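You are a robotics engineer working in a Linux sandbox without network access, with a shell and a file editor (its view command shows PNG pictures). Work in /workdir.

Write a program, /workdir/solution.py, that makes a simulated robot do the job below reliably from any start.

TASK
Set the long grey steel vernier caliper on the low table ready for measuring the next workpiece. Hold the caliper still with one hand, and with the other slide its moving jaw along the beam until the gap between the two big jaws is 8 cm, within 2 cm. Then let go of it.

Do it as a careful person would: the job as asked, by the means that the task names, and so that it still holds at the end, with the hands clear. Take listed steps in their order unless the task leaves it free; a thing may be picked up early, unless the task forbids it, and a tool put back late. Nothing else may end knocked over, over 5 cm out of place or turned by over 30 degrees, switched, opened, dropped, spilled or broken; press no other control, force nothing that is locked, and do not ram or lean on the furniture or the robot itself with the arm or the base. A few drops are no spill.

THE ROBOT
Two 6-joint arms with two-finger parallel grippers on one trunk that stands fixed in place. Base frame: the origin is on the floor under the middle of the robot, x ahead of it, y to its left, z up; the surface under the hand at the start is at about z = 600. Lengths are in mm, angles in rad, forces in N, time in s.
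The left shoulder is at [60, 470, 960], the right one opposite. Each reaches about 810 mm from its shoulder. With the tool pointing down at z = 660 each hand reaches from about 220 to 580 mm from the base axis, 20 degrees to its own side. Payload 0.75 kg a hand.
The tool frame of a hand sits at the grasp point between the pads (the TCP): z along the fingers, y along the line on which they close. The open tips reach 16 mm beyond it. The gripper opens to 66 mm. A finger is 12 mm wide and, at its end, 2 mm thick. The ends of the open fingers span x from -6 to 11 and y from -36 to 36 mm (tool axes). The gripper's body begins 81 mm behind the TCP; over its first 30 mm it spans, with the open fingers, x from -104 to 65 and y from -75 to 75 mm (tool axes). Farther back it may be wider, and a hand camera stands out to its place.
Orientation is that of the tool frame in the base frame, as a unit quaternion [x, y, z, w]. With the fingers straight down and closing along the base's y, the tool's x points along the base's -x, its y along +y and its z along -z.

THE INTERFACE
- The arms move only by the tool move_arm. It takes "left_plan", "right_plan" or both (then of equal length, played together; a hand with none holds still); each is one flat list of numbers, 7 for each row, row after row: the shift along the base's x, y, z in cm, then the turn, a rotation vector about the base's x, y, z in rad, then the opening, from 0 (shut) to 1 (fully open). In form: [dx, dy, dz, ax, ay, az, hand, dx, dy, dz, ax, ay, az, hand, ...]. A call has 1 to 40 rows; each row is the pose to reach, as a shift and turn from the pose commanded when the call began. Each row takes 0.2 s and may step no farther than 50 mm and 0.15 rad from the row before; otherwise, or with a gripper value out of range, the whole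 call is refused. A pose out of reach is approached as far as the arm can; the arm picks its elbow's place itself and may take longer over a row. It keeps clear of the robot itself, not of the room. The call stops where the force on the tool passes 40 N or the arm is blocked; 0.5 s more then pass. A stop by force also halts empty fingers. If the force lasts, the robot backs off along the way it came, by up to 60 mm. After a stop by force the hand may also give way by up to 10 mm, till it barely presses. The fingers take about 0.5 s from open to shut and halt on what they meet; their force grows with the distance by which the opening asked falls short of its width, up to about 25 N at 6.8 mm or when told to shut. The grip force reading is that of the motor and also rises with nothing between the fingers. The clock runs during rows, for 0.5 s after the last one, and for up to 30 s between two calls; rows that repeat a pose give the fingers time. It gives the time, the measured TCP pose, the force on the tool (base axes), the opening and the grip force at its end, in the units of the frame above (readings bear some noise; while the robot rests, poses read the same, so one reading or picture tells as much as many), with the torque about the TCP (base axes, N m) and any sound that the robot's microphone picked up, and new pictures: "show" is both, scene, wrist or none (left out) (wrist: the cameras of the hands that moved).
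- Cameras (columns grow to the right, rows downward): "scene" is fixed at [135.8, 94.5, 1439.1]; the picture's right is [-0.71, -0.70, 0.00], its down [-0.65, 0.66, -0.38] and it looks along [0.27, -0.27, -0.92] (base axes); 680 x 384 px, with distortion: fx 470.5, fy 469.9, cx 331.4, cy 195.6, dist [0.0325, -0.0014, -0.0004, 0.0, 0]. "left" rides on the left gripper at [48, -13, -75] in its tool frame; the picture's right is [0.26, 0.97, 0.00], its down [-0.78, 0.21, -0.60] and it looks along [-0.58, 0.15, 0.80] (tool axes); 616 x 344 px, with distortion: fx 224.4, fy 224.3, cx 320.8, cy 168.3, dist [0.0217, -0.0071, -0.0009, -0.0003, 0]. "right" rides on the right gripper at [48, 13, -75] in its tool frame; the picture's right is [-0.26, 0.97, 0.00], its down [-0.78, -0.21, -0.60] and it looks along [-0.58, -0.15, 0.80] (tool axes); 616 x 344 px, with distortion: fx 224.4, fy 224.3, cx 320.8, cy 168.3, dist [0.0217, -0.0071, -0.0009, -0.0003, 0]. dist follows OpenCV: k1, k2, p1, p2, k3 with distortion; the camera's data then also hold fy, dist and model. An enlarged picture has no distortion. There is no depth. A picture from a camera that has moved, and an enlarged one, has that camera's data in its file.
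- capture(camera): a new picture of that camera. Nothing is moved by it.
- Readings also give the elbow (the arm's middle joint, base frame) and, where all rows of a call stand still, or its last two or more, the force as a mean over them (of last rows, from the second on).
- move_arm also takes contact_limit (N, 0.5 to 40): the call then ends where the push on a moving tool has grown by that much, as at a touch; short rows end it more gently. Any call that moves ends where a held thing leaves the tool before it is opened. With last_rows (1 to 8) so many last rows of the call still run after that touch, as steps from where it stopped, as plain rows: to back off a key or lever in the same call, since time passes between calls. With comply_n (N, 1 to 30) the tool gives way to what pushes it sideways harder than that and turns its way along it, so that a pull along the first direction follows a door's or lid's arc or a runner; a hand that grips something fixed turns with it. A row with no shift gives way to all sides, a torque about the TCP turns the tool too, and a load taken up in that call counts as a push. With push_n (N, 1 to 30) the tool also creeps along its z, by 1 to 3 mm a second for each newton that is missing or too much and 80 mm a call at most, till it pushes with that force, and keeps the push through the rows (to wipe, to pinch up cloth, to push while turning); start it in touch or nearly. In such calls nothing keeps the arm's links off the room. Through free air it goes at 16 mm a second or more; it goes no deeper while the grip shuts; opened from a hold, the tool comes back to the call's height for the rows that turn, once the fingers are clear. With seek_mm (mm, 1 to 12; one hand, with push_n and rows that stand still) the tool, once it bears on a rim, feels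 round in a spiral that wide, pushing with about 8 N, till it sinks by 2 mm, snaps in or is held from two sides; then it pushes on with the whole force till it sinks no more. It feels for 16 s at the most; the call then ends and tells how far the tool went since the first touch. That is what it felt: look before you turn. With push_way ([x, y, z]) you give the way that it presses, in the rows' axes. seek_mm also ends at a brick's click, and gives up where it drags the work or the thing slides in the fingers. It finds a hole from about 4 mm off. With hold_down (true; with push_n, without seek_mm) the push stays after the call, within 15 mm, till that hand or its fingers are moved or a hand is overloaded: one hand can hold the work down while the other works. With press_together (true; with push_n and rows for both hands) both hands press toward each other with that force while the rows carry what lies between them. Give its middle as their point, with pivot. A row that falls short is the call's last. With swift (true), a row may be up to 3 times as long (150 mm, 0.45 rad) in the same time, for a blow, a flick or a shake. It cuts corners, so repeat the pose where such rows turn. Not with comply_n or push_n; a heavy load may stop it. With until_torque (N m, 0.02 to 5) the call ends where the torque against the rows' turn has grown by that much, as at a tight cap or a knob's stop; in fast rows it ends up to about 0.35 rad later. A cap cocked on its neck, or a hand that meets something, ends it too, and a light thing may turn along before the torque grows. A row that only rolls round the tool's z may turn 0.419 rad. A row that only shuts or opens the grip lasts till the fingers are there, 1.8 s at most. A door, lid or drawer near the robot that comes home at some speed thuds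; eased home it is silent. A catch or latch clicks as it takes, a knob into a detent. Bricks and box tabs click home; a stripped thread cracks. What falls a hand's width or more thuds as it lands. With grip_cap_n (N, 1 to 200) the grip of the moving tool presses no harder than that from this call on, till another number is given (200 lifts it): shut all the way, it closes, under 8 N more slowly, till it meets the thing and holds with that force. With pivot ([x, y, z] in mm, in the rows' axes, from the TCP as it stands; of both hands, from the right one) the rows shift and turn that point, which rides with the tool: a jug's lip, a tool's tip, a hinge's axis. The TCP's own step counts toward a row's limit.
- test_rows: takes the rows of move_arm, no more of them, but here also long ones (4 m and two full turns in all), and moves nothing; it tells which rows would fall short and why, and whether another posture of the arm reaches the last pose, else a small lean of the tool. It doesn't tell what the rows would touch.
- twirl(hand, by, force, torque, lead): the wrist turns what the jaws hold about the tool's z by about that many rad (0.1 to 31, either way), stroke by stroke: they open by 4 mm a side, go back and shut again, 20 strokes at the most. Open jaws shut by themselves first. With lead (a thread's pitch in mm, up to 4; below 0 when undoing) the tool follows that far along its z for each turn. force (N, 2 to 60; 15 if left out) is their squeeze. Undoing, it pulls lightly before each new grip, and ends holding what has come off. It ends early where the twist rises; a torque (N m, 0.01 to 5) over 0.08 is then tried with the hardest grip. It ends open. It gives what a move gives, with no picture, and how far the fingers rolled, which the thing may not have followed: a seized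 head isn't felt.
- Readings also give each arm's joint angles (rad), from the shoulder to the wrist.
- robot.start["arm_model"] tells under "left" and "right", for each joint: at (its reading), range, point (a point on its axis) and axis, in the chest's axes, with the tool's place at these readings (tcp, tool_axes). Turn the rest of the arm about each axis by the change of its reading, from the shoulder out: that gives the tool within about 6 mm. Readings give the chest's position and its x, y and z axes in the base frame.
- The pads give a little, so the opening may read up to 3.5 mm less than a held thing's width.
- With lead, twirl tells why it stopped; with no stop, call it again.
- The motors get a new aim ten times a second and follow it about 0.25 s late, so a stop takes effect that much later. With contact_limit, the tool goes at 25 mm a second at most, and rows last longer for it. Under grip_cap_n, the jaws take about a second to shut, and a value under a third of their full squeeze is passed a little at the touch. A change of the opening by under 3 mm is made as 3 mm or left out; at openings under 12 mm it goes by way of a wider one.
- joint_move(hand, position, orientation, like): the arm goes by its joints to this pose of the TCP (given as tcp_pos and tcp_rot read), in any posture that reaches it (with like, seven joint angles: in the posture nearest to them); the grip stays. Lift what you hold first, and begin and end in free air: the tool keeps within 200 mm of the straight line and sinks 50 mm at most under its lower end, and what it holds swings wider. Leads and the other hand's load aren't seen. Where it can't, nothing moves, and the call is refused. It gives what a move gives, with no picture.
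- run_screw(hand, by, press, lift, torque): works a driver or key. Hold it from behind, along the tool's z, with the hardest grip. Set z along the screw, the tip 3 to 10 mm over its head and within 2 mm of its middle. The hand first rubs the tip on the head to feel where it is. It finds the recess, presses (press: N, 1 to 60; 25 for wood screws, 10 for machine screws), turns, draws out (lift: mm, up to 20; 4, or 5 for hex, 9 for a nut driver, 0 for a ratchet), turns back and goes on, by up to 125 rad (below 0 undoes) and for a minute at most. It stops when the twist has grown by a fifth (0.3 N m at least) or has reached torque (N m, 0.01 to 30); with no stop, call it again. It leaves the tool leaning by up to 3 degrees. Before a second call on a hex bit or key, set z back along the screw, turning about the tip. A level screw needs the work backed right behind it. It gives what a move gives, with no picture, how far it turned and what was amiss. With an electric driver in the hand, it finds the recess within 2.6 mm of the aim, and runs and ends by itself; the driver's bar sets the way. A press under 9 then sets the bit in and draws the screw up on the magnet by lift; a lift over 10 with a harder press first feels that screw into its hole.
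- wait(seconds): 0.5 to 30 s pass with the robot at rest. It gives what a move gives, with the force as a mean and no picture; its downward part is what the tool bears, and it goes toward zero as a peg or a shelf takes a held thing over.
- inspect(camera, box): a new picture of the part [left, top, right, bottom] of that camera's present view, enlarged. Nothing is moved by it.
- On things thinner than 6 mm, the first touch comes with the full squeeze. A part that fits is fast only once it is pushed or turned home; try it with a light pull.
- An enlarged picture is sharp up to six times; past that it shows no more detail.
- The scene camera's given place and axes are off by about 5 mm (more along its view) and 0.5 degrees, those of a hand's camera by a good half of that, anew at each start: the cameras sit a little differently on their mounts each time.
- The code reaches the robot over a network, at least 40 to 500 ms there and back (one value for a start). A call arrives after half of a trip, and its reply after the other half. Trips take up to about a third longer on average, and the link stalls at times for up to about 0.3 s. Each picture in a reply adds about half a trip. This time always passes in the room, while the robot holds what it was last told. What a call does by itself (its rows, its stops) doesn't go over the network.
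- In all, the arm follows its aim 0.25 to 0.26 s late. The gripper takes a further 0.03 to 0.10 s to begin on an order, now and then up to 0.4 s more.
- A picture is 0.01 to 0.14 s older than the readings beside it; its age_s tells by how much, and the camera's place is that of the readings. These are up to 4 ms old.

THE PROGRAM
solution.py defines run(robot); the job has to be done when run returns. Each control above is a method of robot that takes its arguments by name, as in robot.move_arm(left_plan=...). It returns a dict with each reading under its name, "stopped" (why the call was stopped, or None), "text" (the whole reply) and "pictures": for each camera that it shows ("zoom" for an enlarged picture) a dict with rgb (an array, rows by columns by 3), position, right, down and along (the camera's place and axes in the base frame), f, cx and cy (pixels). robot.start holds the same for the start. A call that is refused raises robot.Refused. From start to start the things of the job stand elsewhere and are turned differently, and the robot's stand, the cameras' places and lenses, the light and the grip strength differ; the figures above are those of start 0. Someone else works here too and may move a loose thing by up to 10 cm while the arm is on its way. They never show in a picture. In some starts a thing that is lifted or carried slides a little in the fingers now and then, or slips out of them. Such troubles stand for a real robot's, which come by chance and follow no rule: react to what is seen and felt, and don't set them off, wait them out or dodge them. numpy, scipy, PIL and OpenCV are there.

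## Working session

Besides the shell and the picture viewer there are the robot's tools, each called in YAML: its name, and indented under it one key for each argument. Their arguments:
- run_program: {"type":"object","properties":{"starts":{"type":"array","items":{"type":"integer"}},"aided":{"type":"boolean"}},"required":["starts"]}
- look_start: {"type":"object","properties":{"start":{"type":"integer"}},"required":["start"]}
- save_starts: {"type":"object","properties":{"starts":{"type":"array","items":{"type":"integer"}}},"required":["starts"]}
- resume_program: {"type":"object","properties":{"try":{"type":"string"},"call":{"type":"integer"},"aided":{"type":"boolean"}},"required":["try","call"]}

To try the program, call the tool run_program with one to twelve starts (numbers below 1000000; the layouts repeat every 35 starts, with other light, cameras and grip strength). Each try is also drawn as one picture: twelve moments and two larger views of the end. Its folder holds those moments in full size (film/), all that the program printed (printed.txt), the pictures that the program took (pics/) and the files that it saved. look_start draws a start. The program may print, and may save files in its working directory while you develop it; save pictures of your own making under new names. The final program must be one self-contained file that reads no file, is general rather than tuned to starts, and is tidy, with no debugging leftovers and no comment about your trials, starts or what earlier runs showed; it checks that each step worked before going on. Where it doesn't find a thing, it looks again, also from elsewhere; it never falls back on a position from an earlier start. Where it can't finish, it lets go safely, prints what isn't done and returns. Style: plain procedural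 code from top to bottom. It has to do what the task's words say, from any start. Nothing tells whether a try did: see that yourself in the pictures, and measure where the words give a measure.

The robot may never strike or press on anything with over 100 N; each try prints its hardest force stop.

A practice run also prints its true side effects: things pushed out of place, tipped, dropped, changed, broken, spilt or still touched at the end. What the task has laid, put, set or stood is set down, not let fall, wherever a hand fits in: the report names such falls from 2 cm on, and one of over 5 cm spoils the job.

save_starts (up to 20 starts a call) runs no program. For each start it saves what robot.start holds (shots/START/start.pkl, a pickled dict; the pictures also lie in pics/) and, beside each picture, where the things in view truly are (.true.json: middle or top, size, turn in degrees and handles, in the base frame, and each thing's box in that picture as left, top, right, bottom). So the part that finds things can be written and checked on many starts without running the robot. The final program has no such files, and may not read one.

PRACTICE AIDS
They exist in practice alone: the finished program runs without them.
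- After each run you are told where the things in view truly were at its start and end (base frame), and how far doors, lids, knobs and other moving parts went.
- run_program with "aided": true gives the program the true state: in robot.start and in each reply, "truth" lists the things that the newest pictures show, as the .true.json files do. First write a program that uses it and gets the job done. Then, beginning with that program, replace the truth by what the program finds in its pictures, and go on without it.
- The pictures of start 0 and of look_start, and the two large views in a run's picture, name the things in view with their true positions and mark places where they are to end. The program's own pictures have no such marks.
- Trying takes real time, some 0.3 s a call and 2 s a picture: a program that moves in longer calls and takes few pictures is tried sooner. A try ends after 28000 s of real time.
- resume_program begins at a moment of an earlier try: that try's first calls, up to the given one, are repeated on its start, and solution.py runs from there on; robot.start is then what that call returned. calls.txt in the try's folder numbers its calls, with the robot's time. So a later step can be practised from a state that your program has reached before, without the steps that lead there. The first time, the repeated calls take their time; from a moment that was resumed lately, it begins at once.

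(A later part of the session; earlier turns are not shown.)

View /workdir/dev/m0.png

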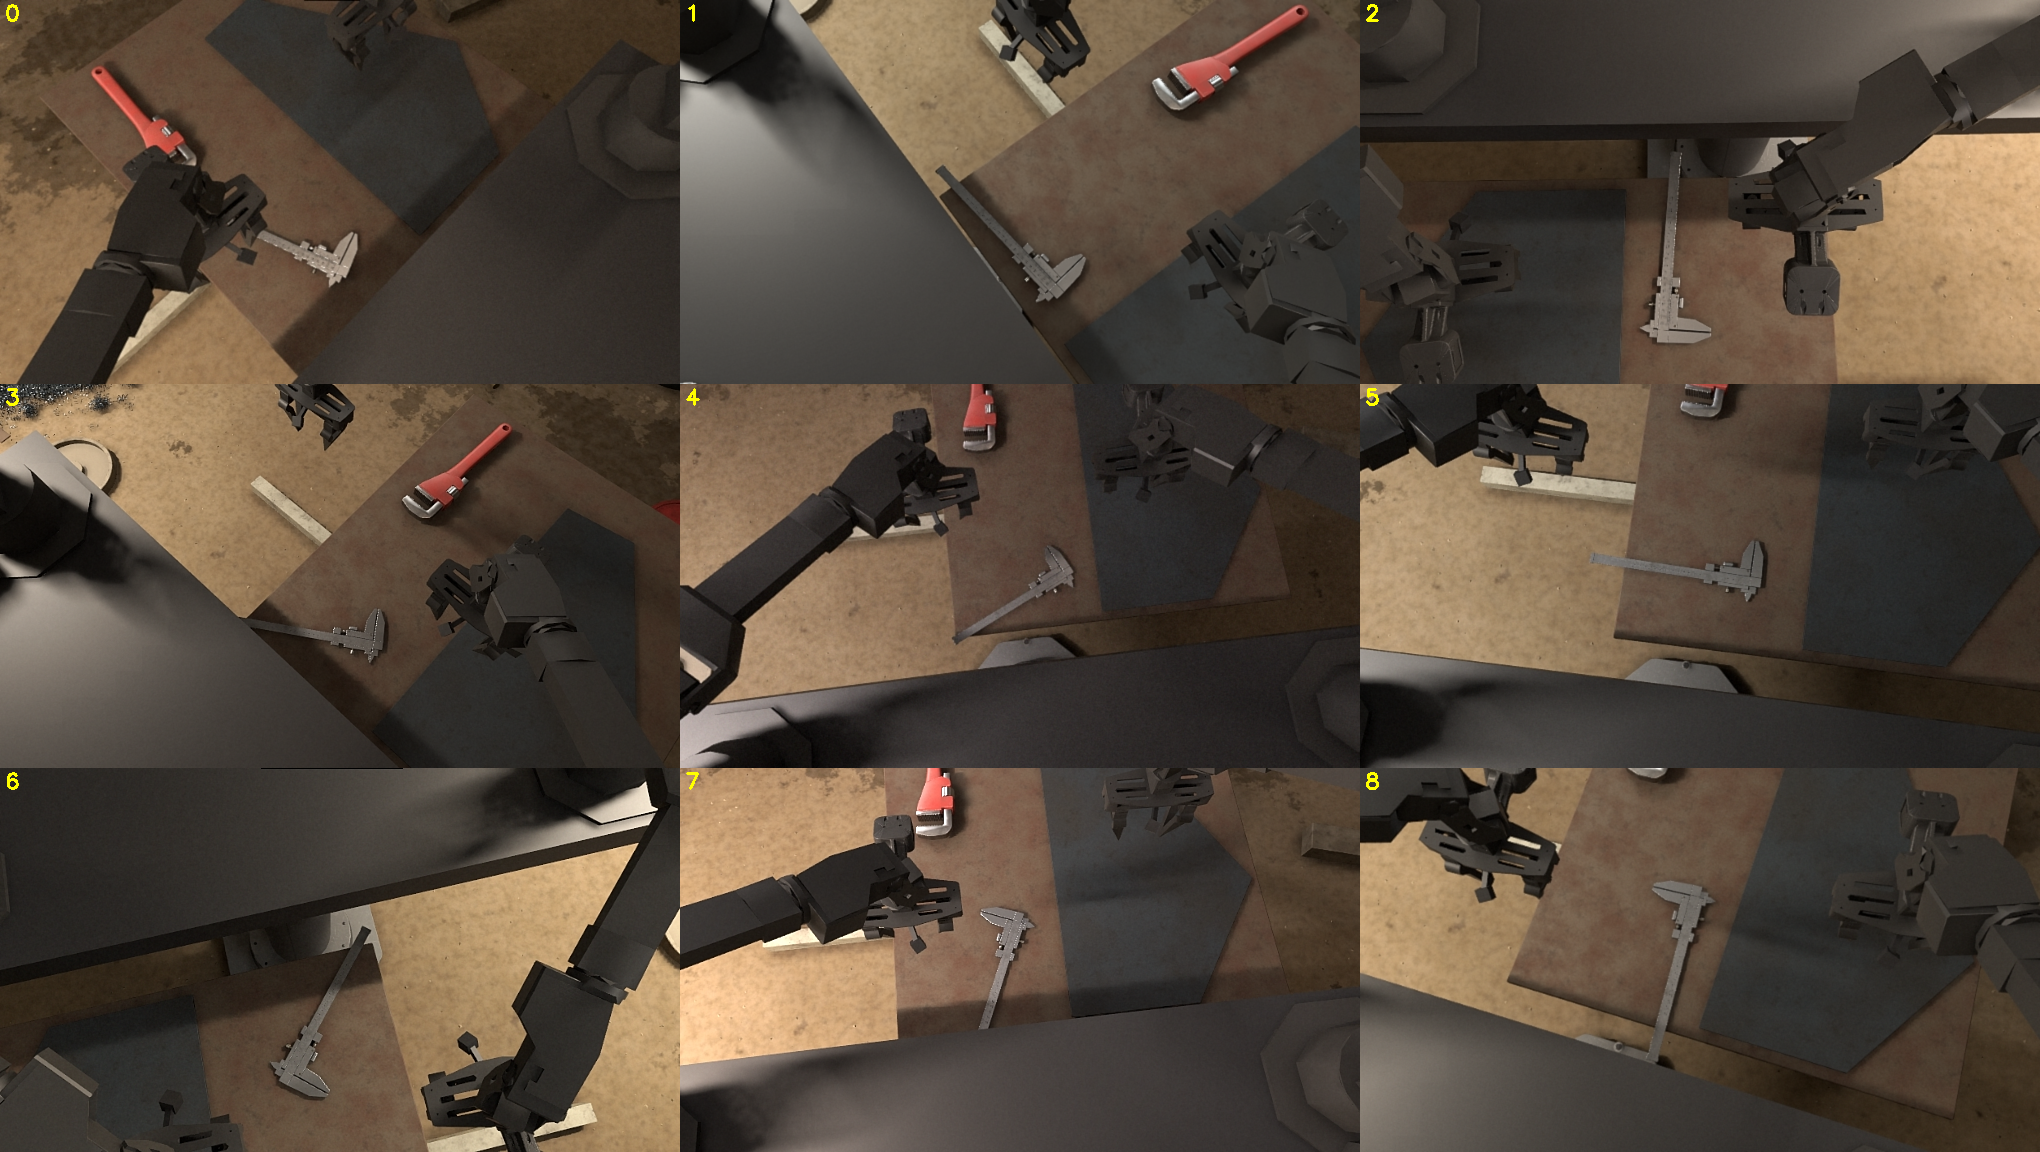

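View /workdir/dev/m1.png

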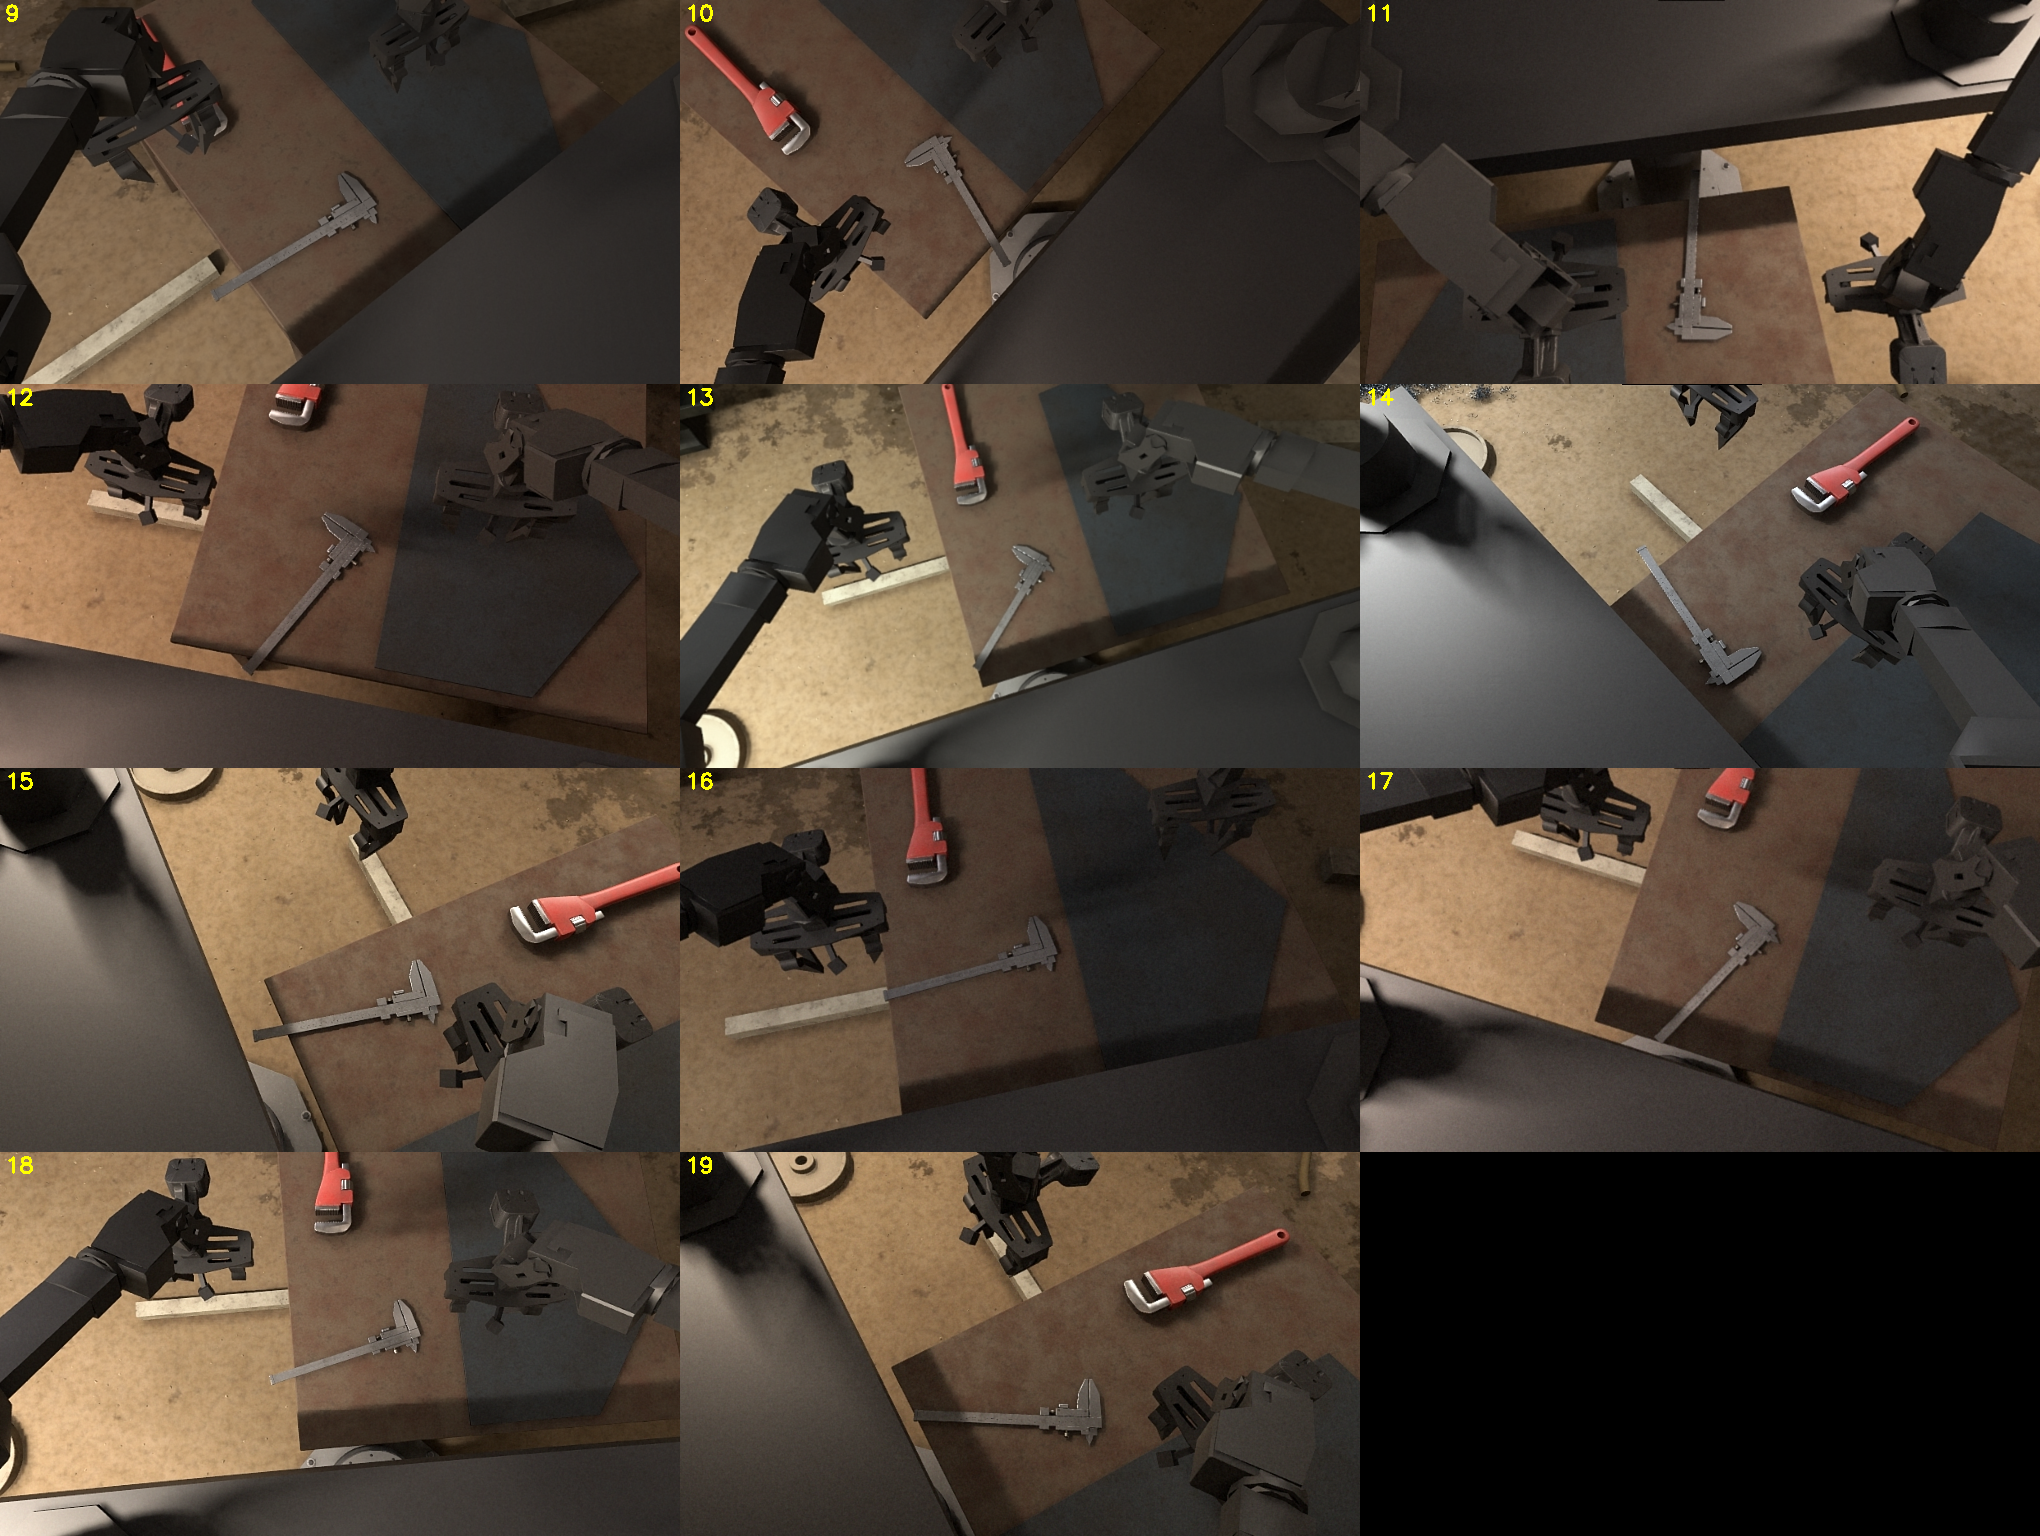

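```bash
cd /workdir; cat > solution.py <<'E'
import numpy as np, cv2, pickle
from scipy.spatial.transform import Rotation as R

def proj(p, X):
    d = np.array(X) - p['position']
    return np.array([p['cx'] + p['f'] * (d @ p['right']) / (d @ p['along']), p['cy'] + p['f'] * (d @ p['down']) / (d @ p['along'])])

def run(robot):
    s = robot.start
    print(s['truth'])
    T = {t['name']: t for t in (s['truth'] if isinstance(s['truth'], list) else s['truth']['things'])}
    c = np.array(T['long vernier caliper slider']['centre'])
    u = proj(s['pictures']['scene'], c)
    r = robot.inspect(camera='scene', box=[int(u[0]-56), int(u[1]-40), int(u[0]+56), int(u[1]+40)])
    print({k: v for k, v in r.items() if k != 'pictures'})
    print({k: (v if k != 'rgb' else v.shape) for k, v in r['pictures']['zoom'].items()})
    pickle.dump(r, open('z0.pkl', 'wb'))
    r = robot.inspect(camera='scene', box=[int(u[0]-150), int(u[1]-100), int(u[0]+100), int(u[1]+100)])
    print({k: (v if k != 'rgb' else v.shape) for k, v in r['pictures']['zoom'].items()})
    pickle.dump(r, open('z1.pkl', 'wb'))
    p = np.array(s['right_tcp_pos'])
    goal = c + [0, 0, 90]
    n = 10
    plan = []
    for i in range(1, n + 1):
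        plan += list((goal - p) * i / n / 10) + [0, 0, 0, 1]
    r = robot.move_arm(right_plan=plan, show='both')
    print(r['text'])
    pickle.dump(r, open('z2.pkl', 'wb'))
    u = proj(r['pictures']['right'], c)
    r = robot.inspect(camera='right', box=[int(u[0]-120), max(0,int(u[1]-80)), int(u[0]+120), int(u[1]+80)])
    print({k: (v if k != 'rgb' else v.shape) for k, v in r['pictures']['zoom'].items()})
    pickle.dump(r, open('z3.pkl', 'wb'))
    print(robot.test_rows(left_plan=[0, -30, -20, 0, 0, 0, 1]))
    print([a for a in dir(robot) if not a.startswith('_')])
E
```

```text
(no output)
```

run_program:
  starts: [5]
  aided: true

```text
start 5: the program ran to its end; ended at 3 s after 5 calls; force stops 0; side effects: none; picture: runs/002_start5/film.png
truly, at the start (base frame, mm): long vernier caliper middle [392.0, 26.0, 604.0], turned 88.0 degrees; long vernier caliper slider middle [387.0, -79.0, 603.0], slid to 2.0 (shut 0.0, open 200.0); dark steel plate middle [595.0, -413.0, 603.0], turned 90.0 degrees; long vernier caliper lock screw middle [348.0, -70.0, 605.0], turned to 0.0 degrees (shut 0.0, open 90.0)
truly, at the end (base frame, mm): long vernier caliper middle [392.0, 26.0, 604.0], turned 88.0 degrees; long vernier caliper slider middle [387.0, -79.0, 603.0], slid to 2.0 (shut 0.0, open 200.0); long vernier caliper lock screw middle [348.0, -70.0, 605.0], turned to 0.0 degrees (shut 0.0, open 90.0); dark steel plate middle [595.0, -413.0, 603.0], turned 90.0 degrees; pipe wrench middle [830.0, 5.0, 615.0], turned 176.0 degrees
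truly, parts that move: long vernier caliper slider slides from 0 (shut) to 200 (open) mm: 2 at the start, 2 to 2 on the way, 2 at the end; long vernier caliper lock screw turns from 0 (shut) to 90 (open) degrees: 0 at the start, 0 to 0 on the way, 0 at the end
.9927,  0.    ]), 'down': array([-0.9757, -0.1186, -0.184 ]), 'along': array([ 0.1827,  0.0222, -0.9829]), 'f': 997.5, 'cx': 306.2, 'cy': 203.1, 'age_s': 0.077, 'rgb': (385, 680, 3)}
t: 2.7
left_tcp_pos: [444.7, 210.3, 860.5]
left_tcp_rot: [0.001, 1.0, 0.004, -0.004]
left_ft_force: [1.6, -2.5, 0.4]
left_ft_torque: [0.16, 0.1, -0.01]
left_width: 65.9
left_finger_force: 0.0
left_joint angles: [0.593, 0.506, 0.0, 1.525, 0.0, 1.122, 0.592]
left_elbow: [224.0, 359.0, 1192.9]
right_tcp_pos: [386.4, -83.0, 698.9]
right_tcp_rot: [-0.002, 1.0, -0.006, -0.001]
right_ft_force: [-10.1, -12.6, 6.8]
right_ft_torque: [-0.33, 0.33, -0.02]
right_width: 65.9
right_finger_force: 0.1
right_joint angles: [0.873, 0.937, 0.0, 1.325, -0.007, 0.89, 0.873]
right_elbow: [237.9, -258.0, 1089.9]
right joints allow a turn about the tool's z of: [2.094, -3.84]
chest position: [0.2, 0.1, 959.9]
chest axes: [[1.0, 0.0, 0.0], [0.0, 1.0, 0.0], [0.0, 0.0, 1.0]]
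{'position': array([338.2, -69.3, 772.5]), 'right': array([ 0.2513,  0.9678, -0.011 ]), 'down': array([ 0.7768, -0.1949,  0.5988]), 'along': array([ 0.5774, -0.159 , -0.8008]), 'f': 491.0, 'cx': 294.3, 'cy': 355.5, 'age_s': 0.026, 'rgb': (346, 616, 3)}
{'stopped': None, 'text': 'left hand would fall short: row 1 (row 1: joint 2 at its end (1 is at the shoulder); short by 132.0 mm and 0.0 rad; no clear posture reaches the last pose from here)', 'left hand would fall short': 'row 1 (row 1: joint 2 at its end (1 is at the shoulder); short by 132.0 mm and 0.0 rad; no clear posture reaches the last pose from here)', 'truth': [{'name': 'long vernier caliper', 'centre': [392.0, 26.0, 604.0], 'size': [308.0, 112.0, 7.0], 'yaw': 88.0, 'tilt': 0, 'foot_top_z': [600.0, 607.0]}, {'name': 'long vernier caliper slider', 'centre': [387.0, -79.0, 603.0], 'handles': [[395.0, -66.0, 606.0]], 'moves': 'slides', 'axis': [0.03, 1.0, 0.0], 'now': 2.0, 'shut_open': [0.0, 200.0]}, {'name': 'long vernier caliper lock screw', 'centre': [348.0, -70.0, 605.0], 'handles': [[347.0, -70.0, 605.0]], 'moves': 'turns', 'axis': [1.0, -0.03, 0.0], 'pivot': [355.0, -70.0, 605.0], 'now': 0.0, 'shut_open': [0.0, 90.0]}, {'name': 'dark steel plate', 'centre': [595.0, -413.0, 603.0], 'size': [405.0, 670.0, 6.0], 'yaw': 90.0, 'tilt': 0, 'foot_top_z': [600.0, 606.0]}, {'name': 'pipe wrench', 'centre': [830.0, 5.0, 615.0], 'size': [338.0, 79.0, 30.0], 'yaw': 176.0, 'tilt': 0, 'foot_top_z': [600.0, 630.0], 'handles': [[890.0, 2.0, 615.0]]}], 'pictures': {}}
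['Refused', 'start']
```

```bash
cd /workdir; ls -R runs/002_start5; cat runs/002_start5/printed.txt | cut -c1-600 | head -20; cat runs/002_start5/calls.txt; ls
```

```text
runs/002_start5:
calls.txt
film
film.png
pics
printed.txt
solution.py
z0.pkl
z1.pkl
z2.pkl
z3.pkl

runs/002_start5/film:
00_0s.png
01_0s.png
02_0s.png
03_3s.png
04_3s.png
05_3s.png
06_3s.png
07_3s.png
08_3s.png
09_3s.png
10_3s.png
11_3s.png

runs/002_start5/pics:
000_left.json
000_left.png
000_right.json
000_right.png
000_scene.json
000_scene.png
001_zoom.json
001_zoom.png
002_zoom.json
002_zoom.png
003_right.json
003_right.png
003_scene.json
003_scene.png
004_zoom.json
004_zoom.png
[{'name': 'long vernier caliper', 'centre': [392.0, 26.0, 604.0], 'size': [308.0, 112.0, 7.0], 'yaw': 88.0, 'tilt': 0, 'foot_top_z': [600.0, 607.0]}, {'name': 'long vernier caliper slider', 'centre': [387.0, -79.0, 603.0], 'handles': [[395.0, -66.0, 606.0]], 'moves': 'slides', 'axis': [0.03, 1.0, 0.0], 'now': 2.0, 'shut_open': [0.0, 200.0]}, {'name': 'dark steel plate', 'centre': [595.0, -413.0, 603.0], 'size': [405.0, 670.0, 6.0], 'yaw': 90.0, 'tilt': 0, 'foot_top_z': [600.0, 606.0]}, {'name': 'long vernier caliper lock screw', 'centre': [348.0, -70.0, 605.0], 'handles': [[347.0, -70.0, 605.0
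{'stopped': None, 'text': '4.81 times; it has an f, cx and cy of its own', '4.81 times; it has an f, cx and cy of its own': '', 'truth': [{'name': 'long vernier caliper', 'centre': [392.0, 26.0, 604.0], 'size': [308.0, 112.0, 7.0], 'yaw': 88.0, 'tilt': 0, 'foot_top_z': [600.0, 607.0]}, {'name': 'long vernier caliper slider', 'centre': [387.0, -79.0, 603.0], 'handles': [[395.0, -66.0, 606.0]], 'moves': 'slides', 'axis': [0.03, 1.0, 0.0], 'now': 2.0, 'shut_open': [0.0, 200.0]}, {'name': 'dark steel plate', 'centre': [595.0, -413.0, 603.0], 'size': [405.0, 670.0, 6.0], 'yaw': 90.0, 'tilt': 0, 'fo
{'position': array([ 200.1,  -24. , 1512.7]), 'right': array([ 0.1207, -0.9927,  0.    ]), 'down': array([-0.9757, -0.1186, -0.184 ]), 'along': array([ 0.1827,  0.0222, -0.9829]), 'f': 2493.2, 'cx': 135.4, 'cy': 219.4, 'age_s': 0.053, 'rgb': (385, 680, 3)}
{'position': array([ 200.1,  -24. , 1512.7]), 'right': array([ 0.1207, -0.9927,  0.    ]), 'down': array([-0.9757, -0.1186, -0.184 ]), 'along': array([ 0.1827,  0.0222, -0.9829]), 'f': 997.5, 'cx': 306.2, 'cy': 203.1, 'age_s': 0.077, 'rgb': (385, 680, 3)}
t: 2.7
left_tcp_pos: [444.7, 210.3, 860.5]
left_tcp_rot: [0.001, 1.0, 0.004, -0.004]
left_ft_force: [1.6, -2.5, 0.4]
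left_ft_torque: [0.16, 0.1, -0.01]
left_width: 65.9
left_finger_force: 0.0
left_joint angles: [0.593, 0.506, 0.0, 1.525, 0.0, 1.122, 0.592]
left_elbow: [224.0, 359.0, 1192.9]
right_tcp_pos: [386.4, -83.0, 698.9]
right_tcp_rot: [-0.002, 1.0, -0.006, -0.001]
right_ft_force: [-10.1, -12.6, 6.8]
right_ft_torque: [-0.33, 0.33, -0.02]
right_width: 65.9
right_finger_force: 0.1
right_joint angles: [0.873, 0.937, 0.0, 1.325, -0.007, 0.89, 0.873]
1 0.1 s inspect
2 0.1 s inspect
3 2.7 s move_arm
4 2.9 s inspect
5 3.0 s test_rows
dev
pics
runs
shots
solution.py
start0
```

View /workdir/runs/002_start5/film.png

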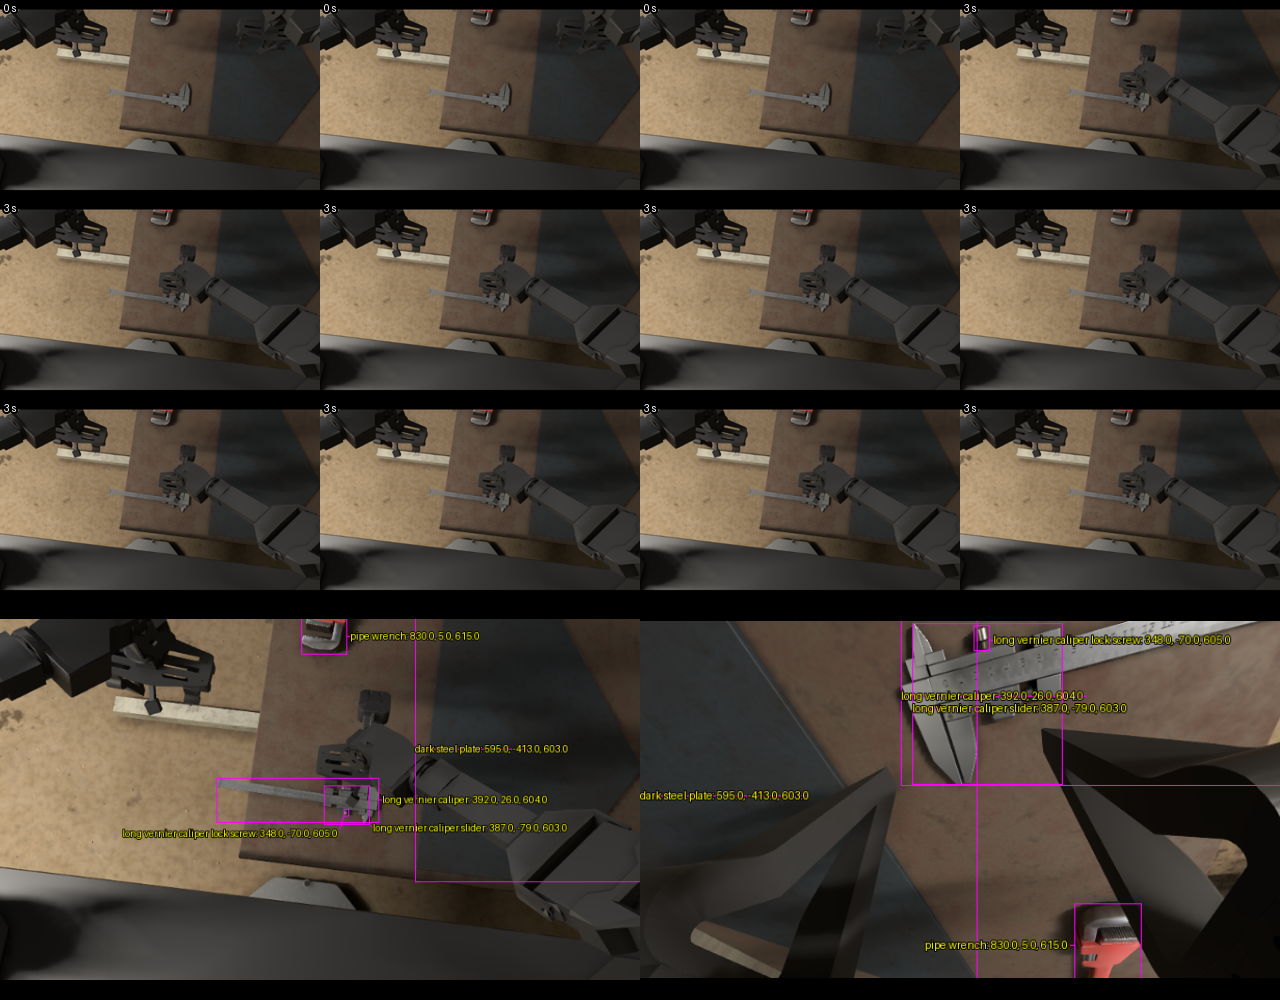

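View /workdir/runs/002_start5/pics/001_zoom.png

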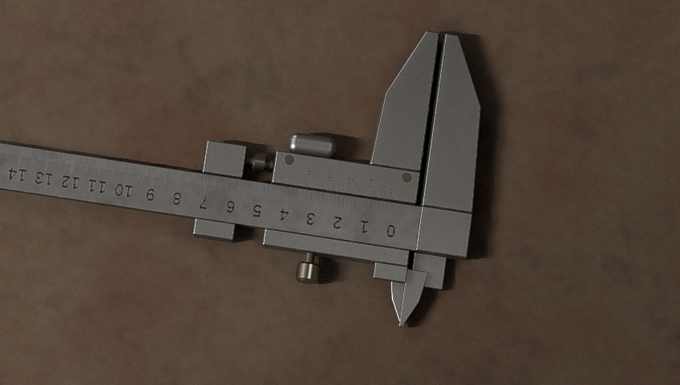

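View /workdir/runs/002_start5/pics/004_zoom.png

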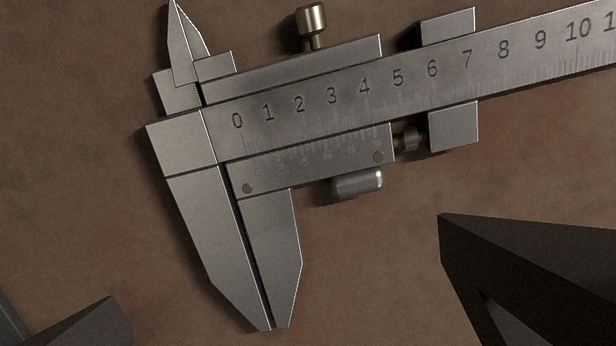

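View /workdir/runs/002_start5/pics/002_zoom.png

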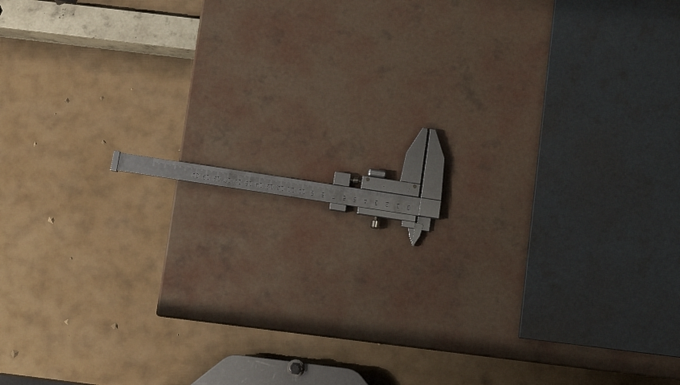

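```bash
cd /workdir; cat > dev/rect.py <<'E'
import pickle,numpy as np,cv2
def project(p,X):
    d=X-p['position']
    z=d@p['along']; x=d@p['right']/z; y=d@p['down']/z
    if 'dist' in p:
        k1,k2,p1,p2,k3=p['dist']; r=x*x+y*y; g=1+r*(k1+r*(k2+r*k3))
        x,y=x*g+2*p1*x*y+p2*(r+2*x*x), y*g+p1*(r+2*y*y)+2*p2*x*y
    return np.stack([p['cx']+p['f']*x,p['cy']+p.get('fy',p['f'])*y],-1)
def rect(p,o,yaw,ur,vr,s,z):
    u=np.arange(ur[0],ur[1],1/s); v=np.arange(vr[1],vr[0],-1/s)
    U,V=np.meshgrid(u,v); c,sn=np.cos(yaw),np.sin(yaw)
    X=np.stack([o[0]+U*c-V*sn,o[1]+U*sn+V*c,U*0+z],-1)
    m=project(p,X).astype(np.float32)
    return cv2.remap(p['rgb'],m[...,0],m[...,1],cv2.INTER_CUBIC)
def grid(im,ur,vr,s,st=10):
    im=im.copy()
    for u in range(int(np.ceil(ur[0]/st))*st,ur[1],st):
        x=int((u-ur[0])*s); cv2.line(im,(x,0),(x,im.shape[0]),(0,255,0) if u%50==0 else (0,120,0),1); cv2.putText(im,str(u),(x+2,12),0,0.4,(255,255,0),1)
    for v in range(int(np.ceil(vr[0]/st))*st,vr[1],st):
        y=int((vr[1]-v)*s); cv2.line(im,(0,y),(im.shape[1],y),(0,255,0) if v%50==0 else (0,120,0),1); cv2.putText(im,str(v),(2,y-2),0,0.4,(255,255,0),1)
    return im
E
cat > dev/r1.py <<'E'
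from rect import *
p=pickle.load(open('../runs/002_start5/z0.pkl','rb'))['pictures']['zoom']
p1=pickle.load(open('../runs/002_start5/z1.pkl','rb'))['pictures']['zoom']
yaw=np.radians(88.2); c=np.array([392,26.]); o=c-154*np.array([np.cos(yaw),np.sin(yaw)])+ 20*np.array([-np.sin(yaw),np.cos(yaw)])
ur=(-20,140);vr=(-90,60)
a=rect(p,o,yaw,ur,vr,8,606); a=np.clip(a*1.6,0,255).astype(np.uint8)
cv2.imwrite('a.png',grid(a,ur,vr,8)[:,:,::-1])
ur=(-20,330);vr=(-90,60)
a=rect(p1,o,yaw,ur,vr,5,606); a=np.clip(a*1.6,0,255).astype(np.uint8)
cv2.imwrite('b.png',grid(a,ur,vr,5)[:,:,::-1])
E
cd dev; python3 r1.py
```

```text
(no output)
```

View /workdir/dev/a.png

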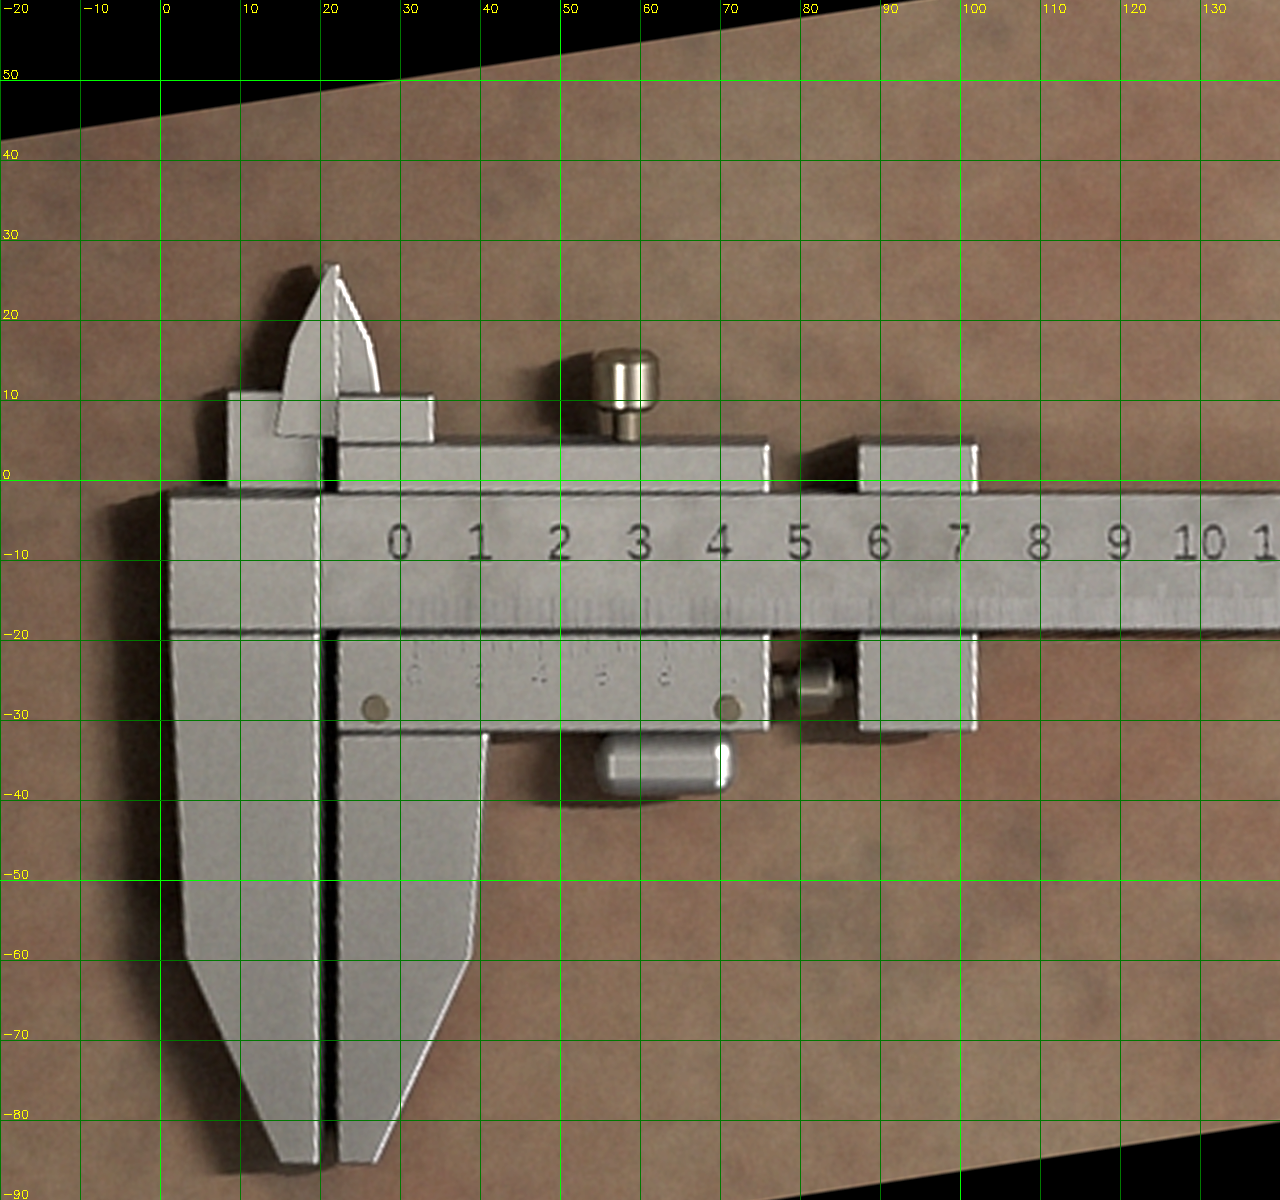

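View /workdir/dev/b.png

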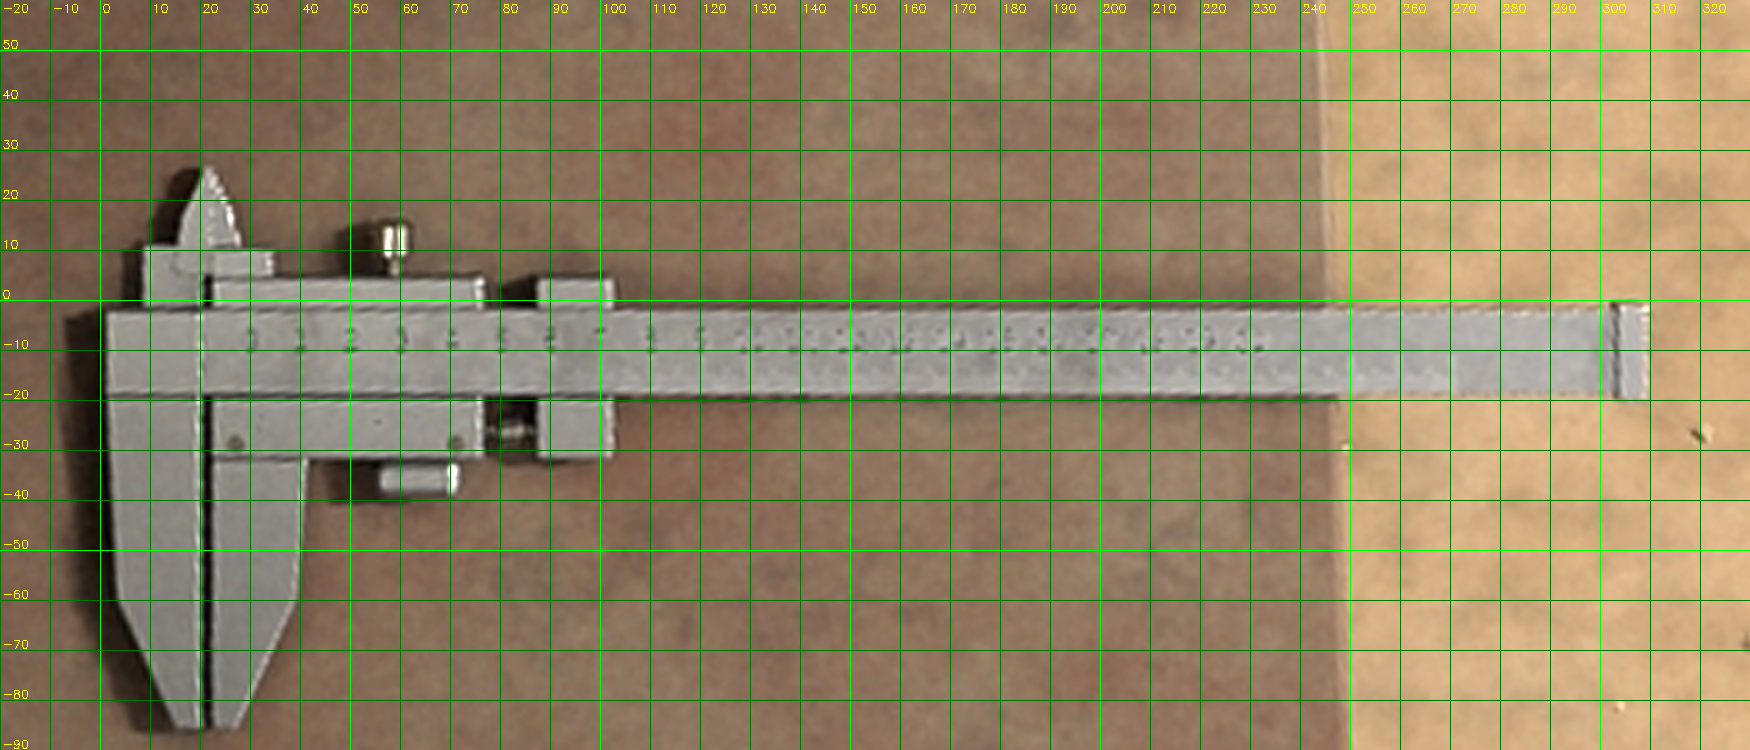

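```bash
cd /workdir/dev; cat > r2.py <<'E'
from rect import *
ims=[]
for i in [2,5,11,6,1,9]:
    s=pickle.load(open(f'../shots/{i}/start.pkl','rb')); p=s['pictures']['scene']
    print(i,p['position'],p['f'])
    im=np.clip(p['rgb']*1.5,0,255).astype(np.uint8).copy()
    for (x,z,col) in [(160,890,(255,0,0)),(160,860,(0,255,0)),(140,890,(0,0,255))]:
        P=project(p,np.array([[x,y,z] for y in range(-500,501,20)],float))
        for q in P: cv2.circle(im,tuple(int(a) for a in q),1,col,-1)
    ims.append(im)
cv2.imwrite('a.png',np.vstack([np.hstack(ims[:2]),np.hstack(ims[2:4]),np.hstack(ims[4:])])[:,:,::-1])
for i in range(20):
    s=pickle.load(open(f'../shots/{i}/start.pkl','rb')); p=s['pictures']['scene']
    print(i,p['position'],p['f'],s['left_tcp_pos'],s['right_tcp_pos'],s['pictures']['left']['f'],s['chest position'], s['arm_model']['left']['point'][1])
E
python3 r2.py
```

```text
2 [ 384.7 -104.5 1445.7] 519.4
5 [ 200.1  -24.  1512.7] 518.5
11 [ 492.   -11.3 1423.8] 474.0
6 [ 413.9  -10.5 1468.9] 495.8
1 [ 159.2 -155.5 1484.4] 519.4
9 [  89.4  217.1 1404.6] 519.4
0 [ 135.8   94.5 1439.1] 470.5 [345.1, 77.1, 858.7] [423.0, -279.6, 887.3] 224.4 [-0.1, -0.0, 960.1] [60.0, 470.0, 0.0]
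1 [ 159.2 -155.5 1484.4] 519.4 [397.7, 127.0, 848.3] [404.4, -259.3, 800.3] 224.4 [-0.1, 0.0, 959.9] [60.0, 470.0, 0.0]
2 [ 384.7 -104.5 1445.7] 519.4 [288.6, 11.8, 842.9] [356.7, -373.2, 792.6] 224.4 [-0.2, 0.0, 960.0] [60.0, 470.0, 0.0]
3 [ 125.5 -127.8 1483.9] 455.8 [521.7, 269.4, 799.4] [387.9, -153.1, 828.2] 224.4 [0.0, 0.1, 960.0] [60.0, 470.0, 0.0]
4 [ 213.2   43.4 1487.6] 395.3 [436.0, 145.9, 855.1] [447.9, -176.2, 866.4] 224.4 [-0.0, 0.2, 960.0] [60.0, 470.0, 0.0]
5 [ 200.1  -24.  1512.7] 518.5 [444.7, 210.1, 860.6] [511.6, -270.7, 844.6] 224.4 [0.2, 0.1, 959.9] [60.0, 470.0, 0.0]
6 [ 413.9  -10.5 1468.9] 495.8 [458.5, 159.5, 832.8] [446.4, -181.0, 878.1] 224.4 [-0.1, -0.1, 960.2] [60.0, 470.0, 0.0]
7 [  95.7  -35.8 1465. ] 455.2 [341.7, 87.5, 820.6] [475.7, -284.8, 800.7] 224.4 [-0.2, 0.0, 960.0] [60.0, 470.0, 0.0]
8 [ 160.4 -237.6 1454. ] 519.4 [346.5, 67.5, 811.6] [394.2, -393.0, 867.6] 224.4 [0.0, 0.0, 960.0] [60.0, 470.0, 0.0]
9 [  89.4  217.1 1404.6] 519.4 [448.9, 173.8, 877.6] [420.0, -198.8, 780.3] 224.4 [0.0, 0.1, 959.9] [60.0, 470.0, 0.0]
10 [ 244.8  -54.3 1448. ] 405.1 [395.0, 132.8, 807.0] [422.3, -242.4, 859.0] 224.4 [-0.1, -0.0, 959.9] [60.0, 470.0, 0.0]
11 [ 492.   -11.3 1423.8] 474.0 [426.1, 239.1, 785.8] [395.7, -132.9, 877.1] 224.4 [0.0, -0.2, 960.0] [60.0, 470.0, 0.0]
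12 [ 112.4 -167.6 1423. ] 519.4 [399.5, 117.7, 779.2] [422.9, -308.5, 819.2] 224.4 [0.1, -0.1, 960.0] [60.0, 470.0, 0.0]
13 [ 251.1   79.8 1479.4] 376.5 [457.0, 251.7, 871.3] [431.2, -159.8, 886.6] 224.4 [-0.1, -0.2, 960.1] [60.0, 470.0, 0.0]
14 [  92.4 -186.4 1432.4] 492.2 [493.3, 210.4, 811.4] [385.3, -158.3, 781.7] 224.4 [0.0, 0.1, 960.1] [60.0, 470.0, 0.0]
15 [ 218.8 -142.2 1423. ] 519.4 [424.9, 225.7, 829.4] [394.4, -136.6, 876.7] 224.4 [-0.0, -0.1, 959.9] [60.0, 470.0, 0.0]
16 [  82.1  -30.7 1431.1] 519.4 [395.6, 132.1, 816.1] [464.4, -366.9, 818.9] 224.4 [0.1, 0.2, 960.1] [60.0, 470.0, 0.0]
17 [ 213.4  -11.  1474. ] 467.5 [441.3, 191.9, 846.2] [447.5, -231.8, 864.3] 224.4 [-0.0, 0.1, 960.0] [60.0, 470.0, 0.0]
18 [ 257.2   98.5 1469.2] 440.2 [481.2, 267.2, 821.7] [395.4, -130.5, 833.1] 224.4 [0.0, -0.0, 959.9] [60.0, 470.0, 0.0]
19 [ 211.5 -205.7 1434.7] 519.4 [394.5, 136.3, 853.0] [449.9, -207.9, 845.8] 224.4 [0.2, 0.1, 959.9] [60.0, 470.0, 0.0]
```

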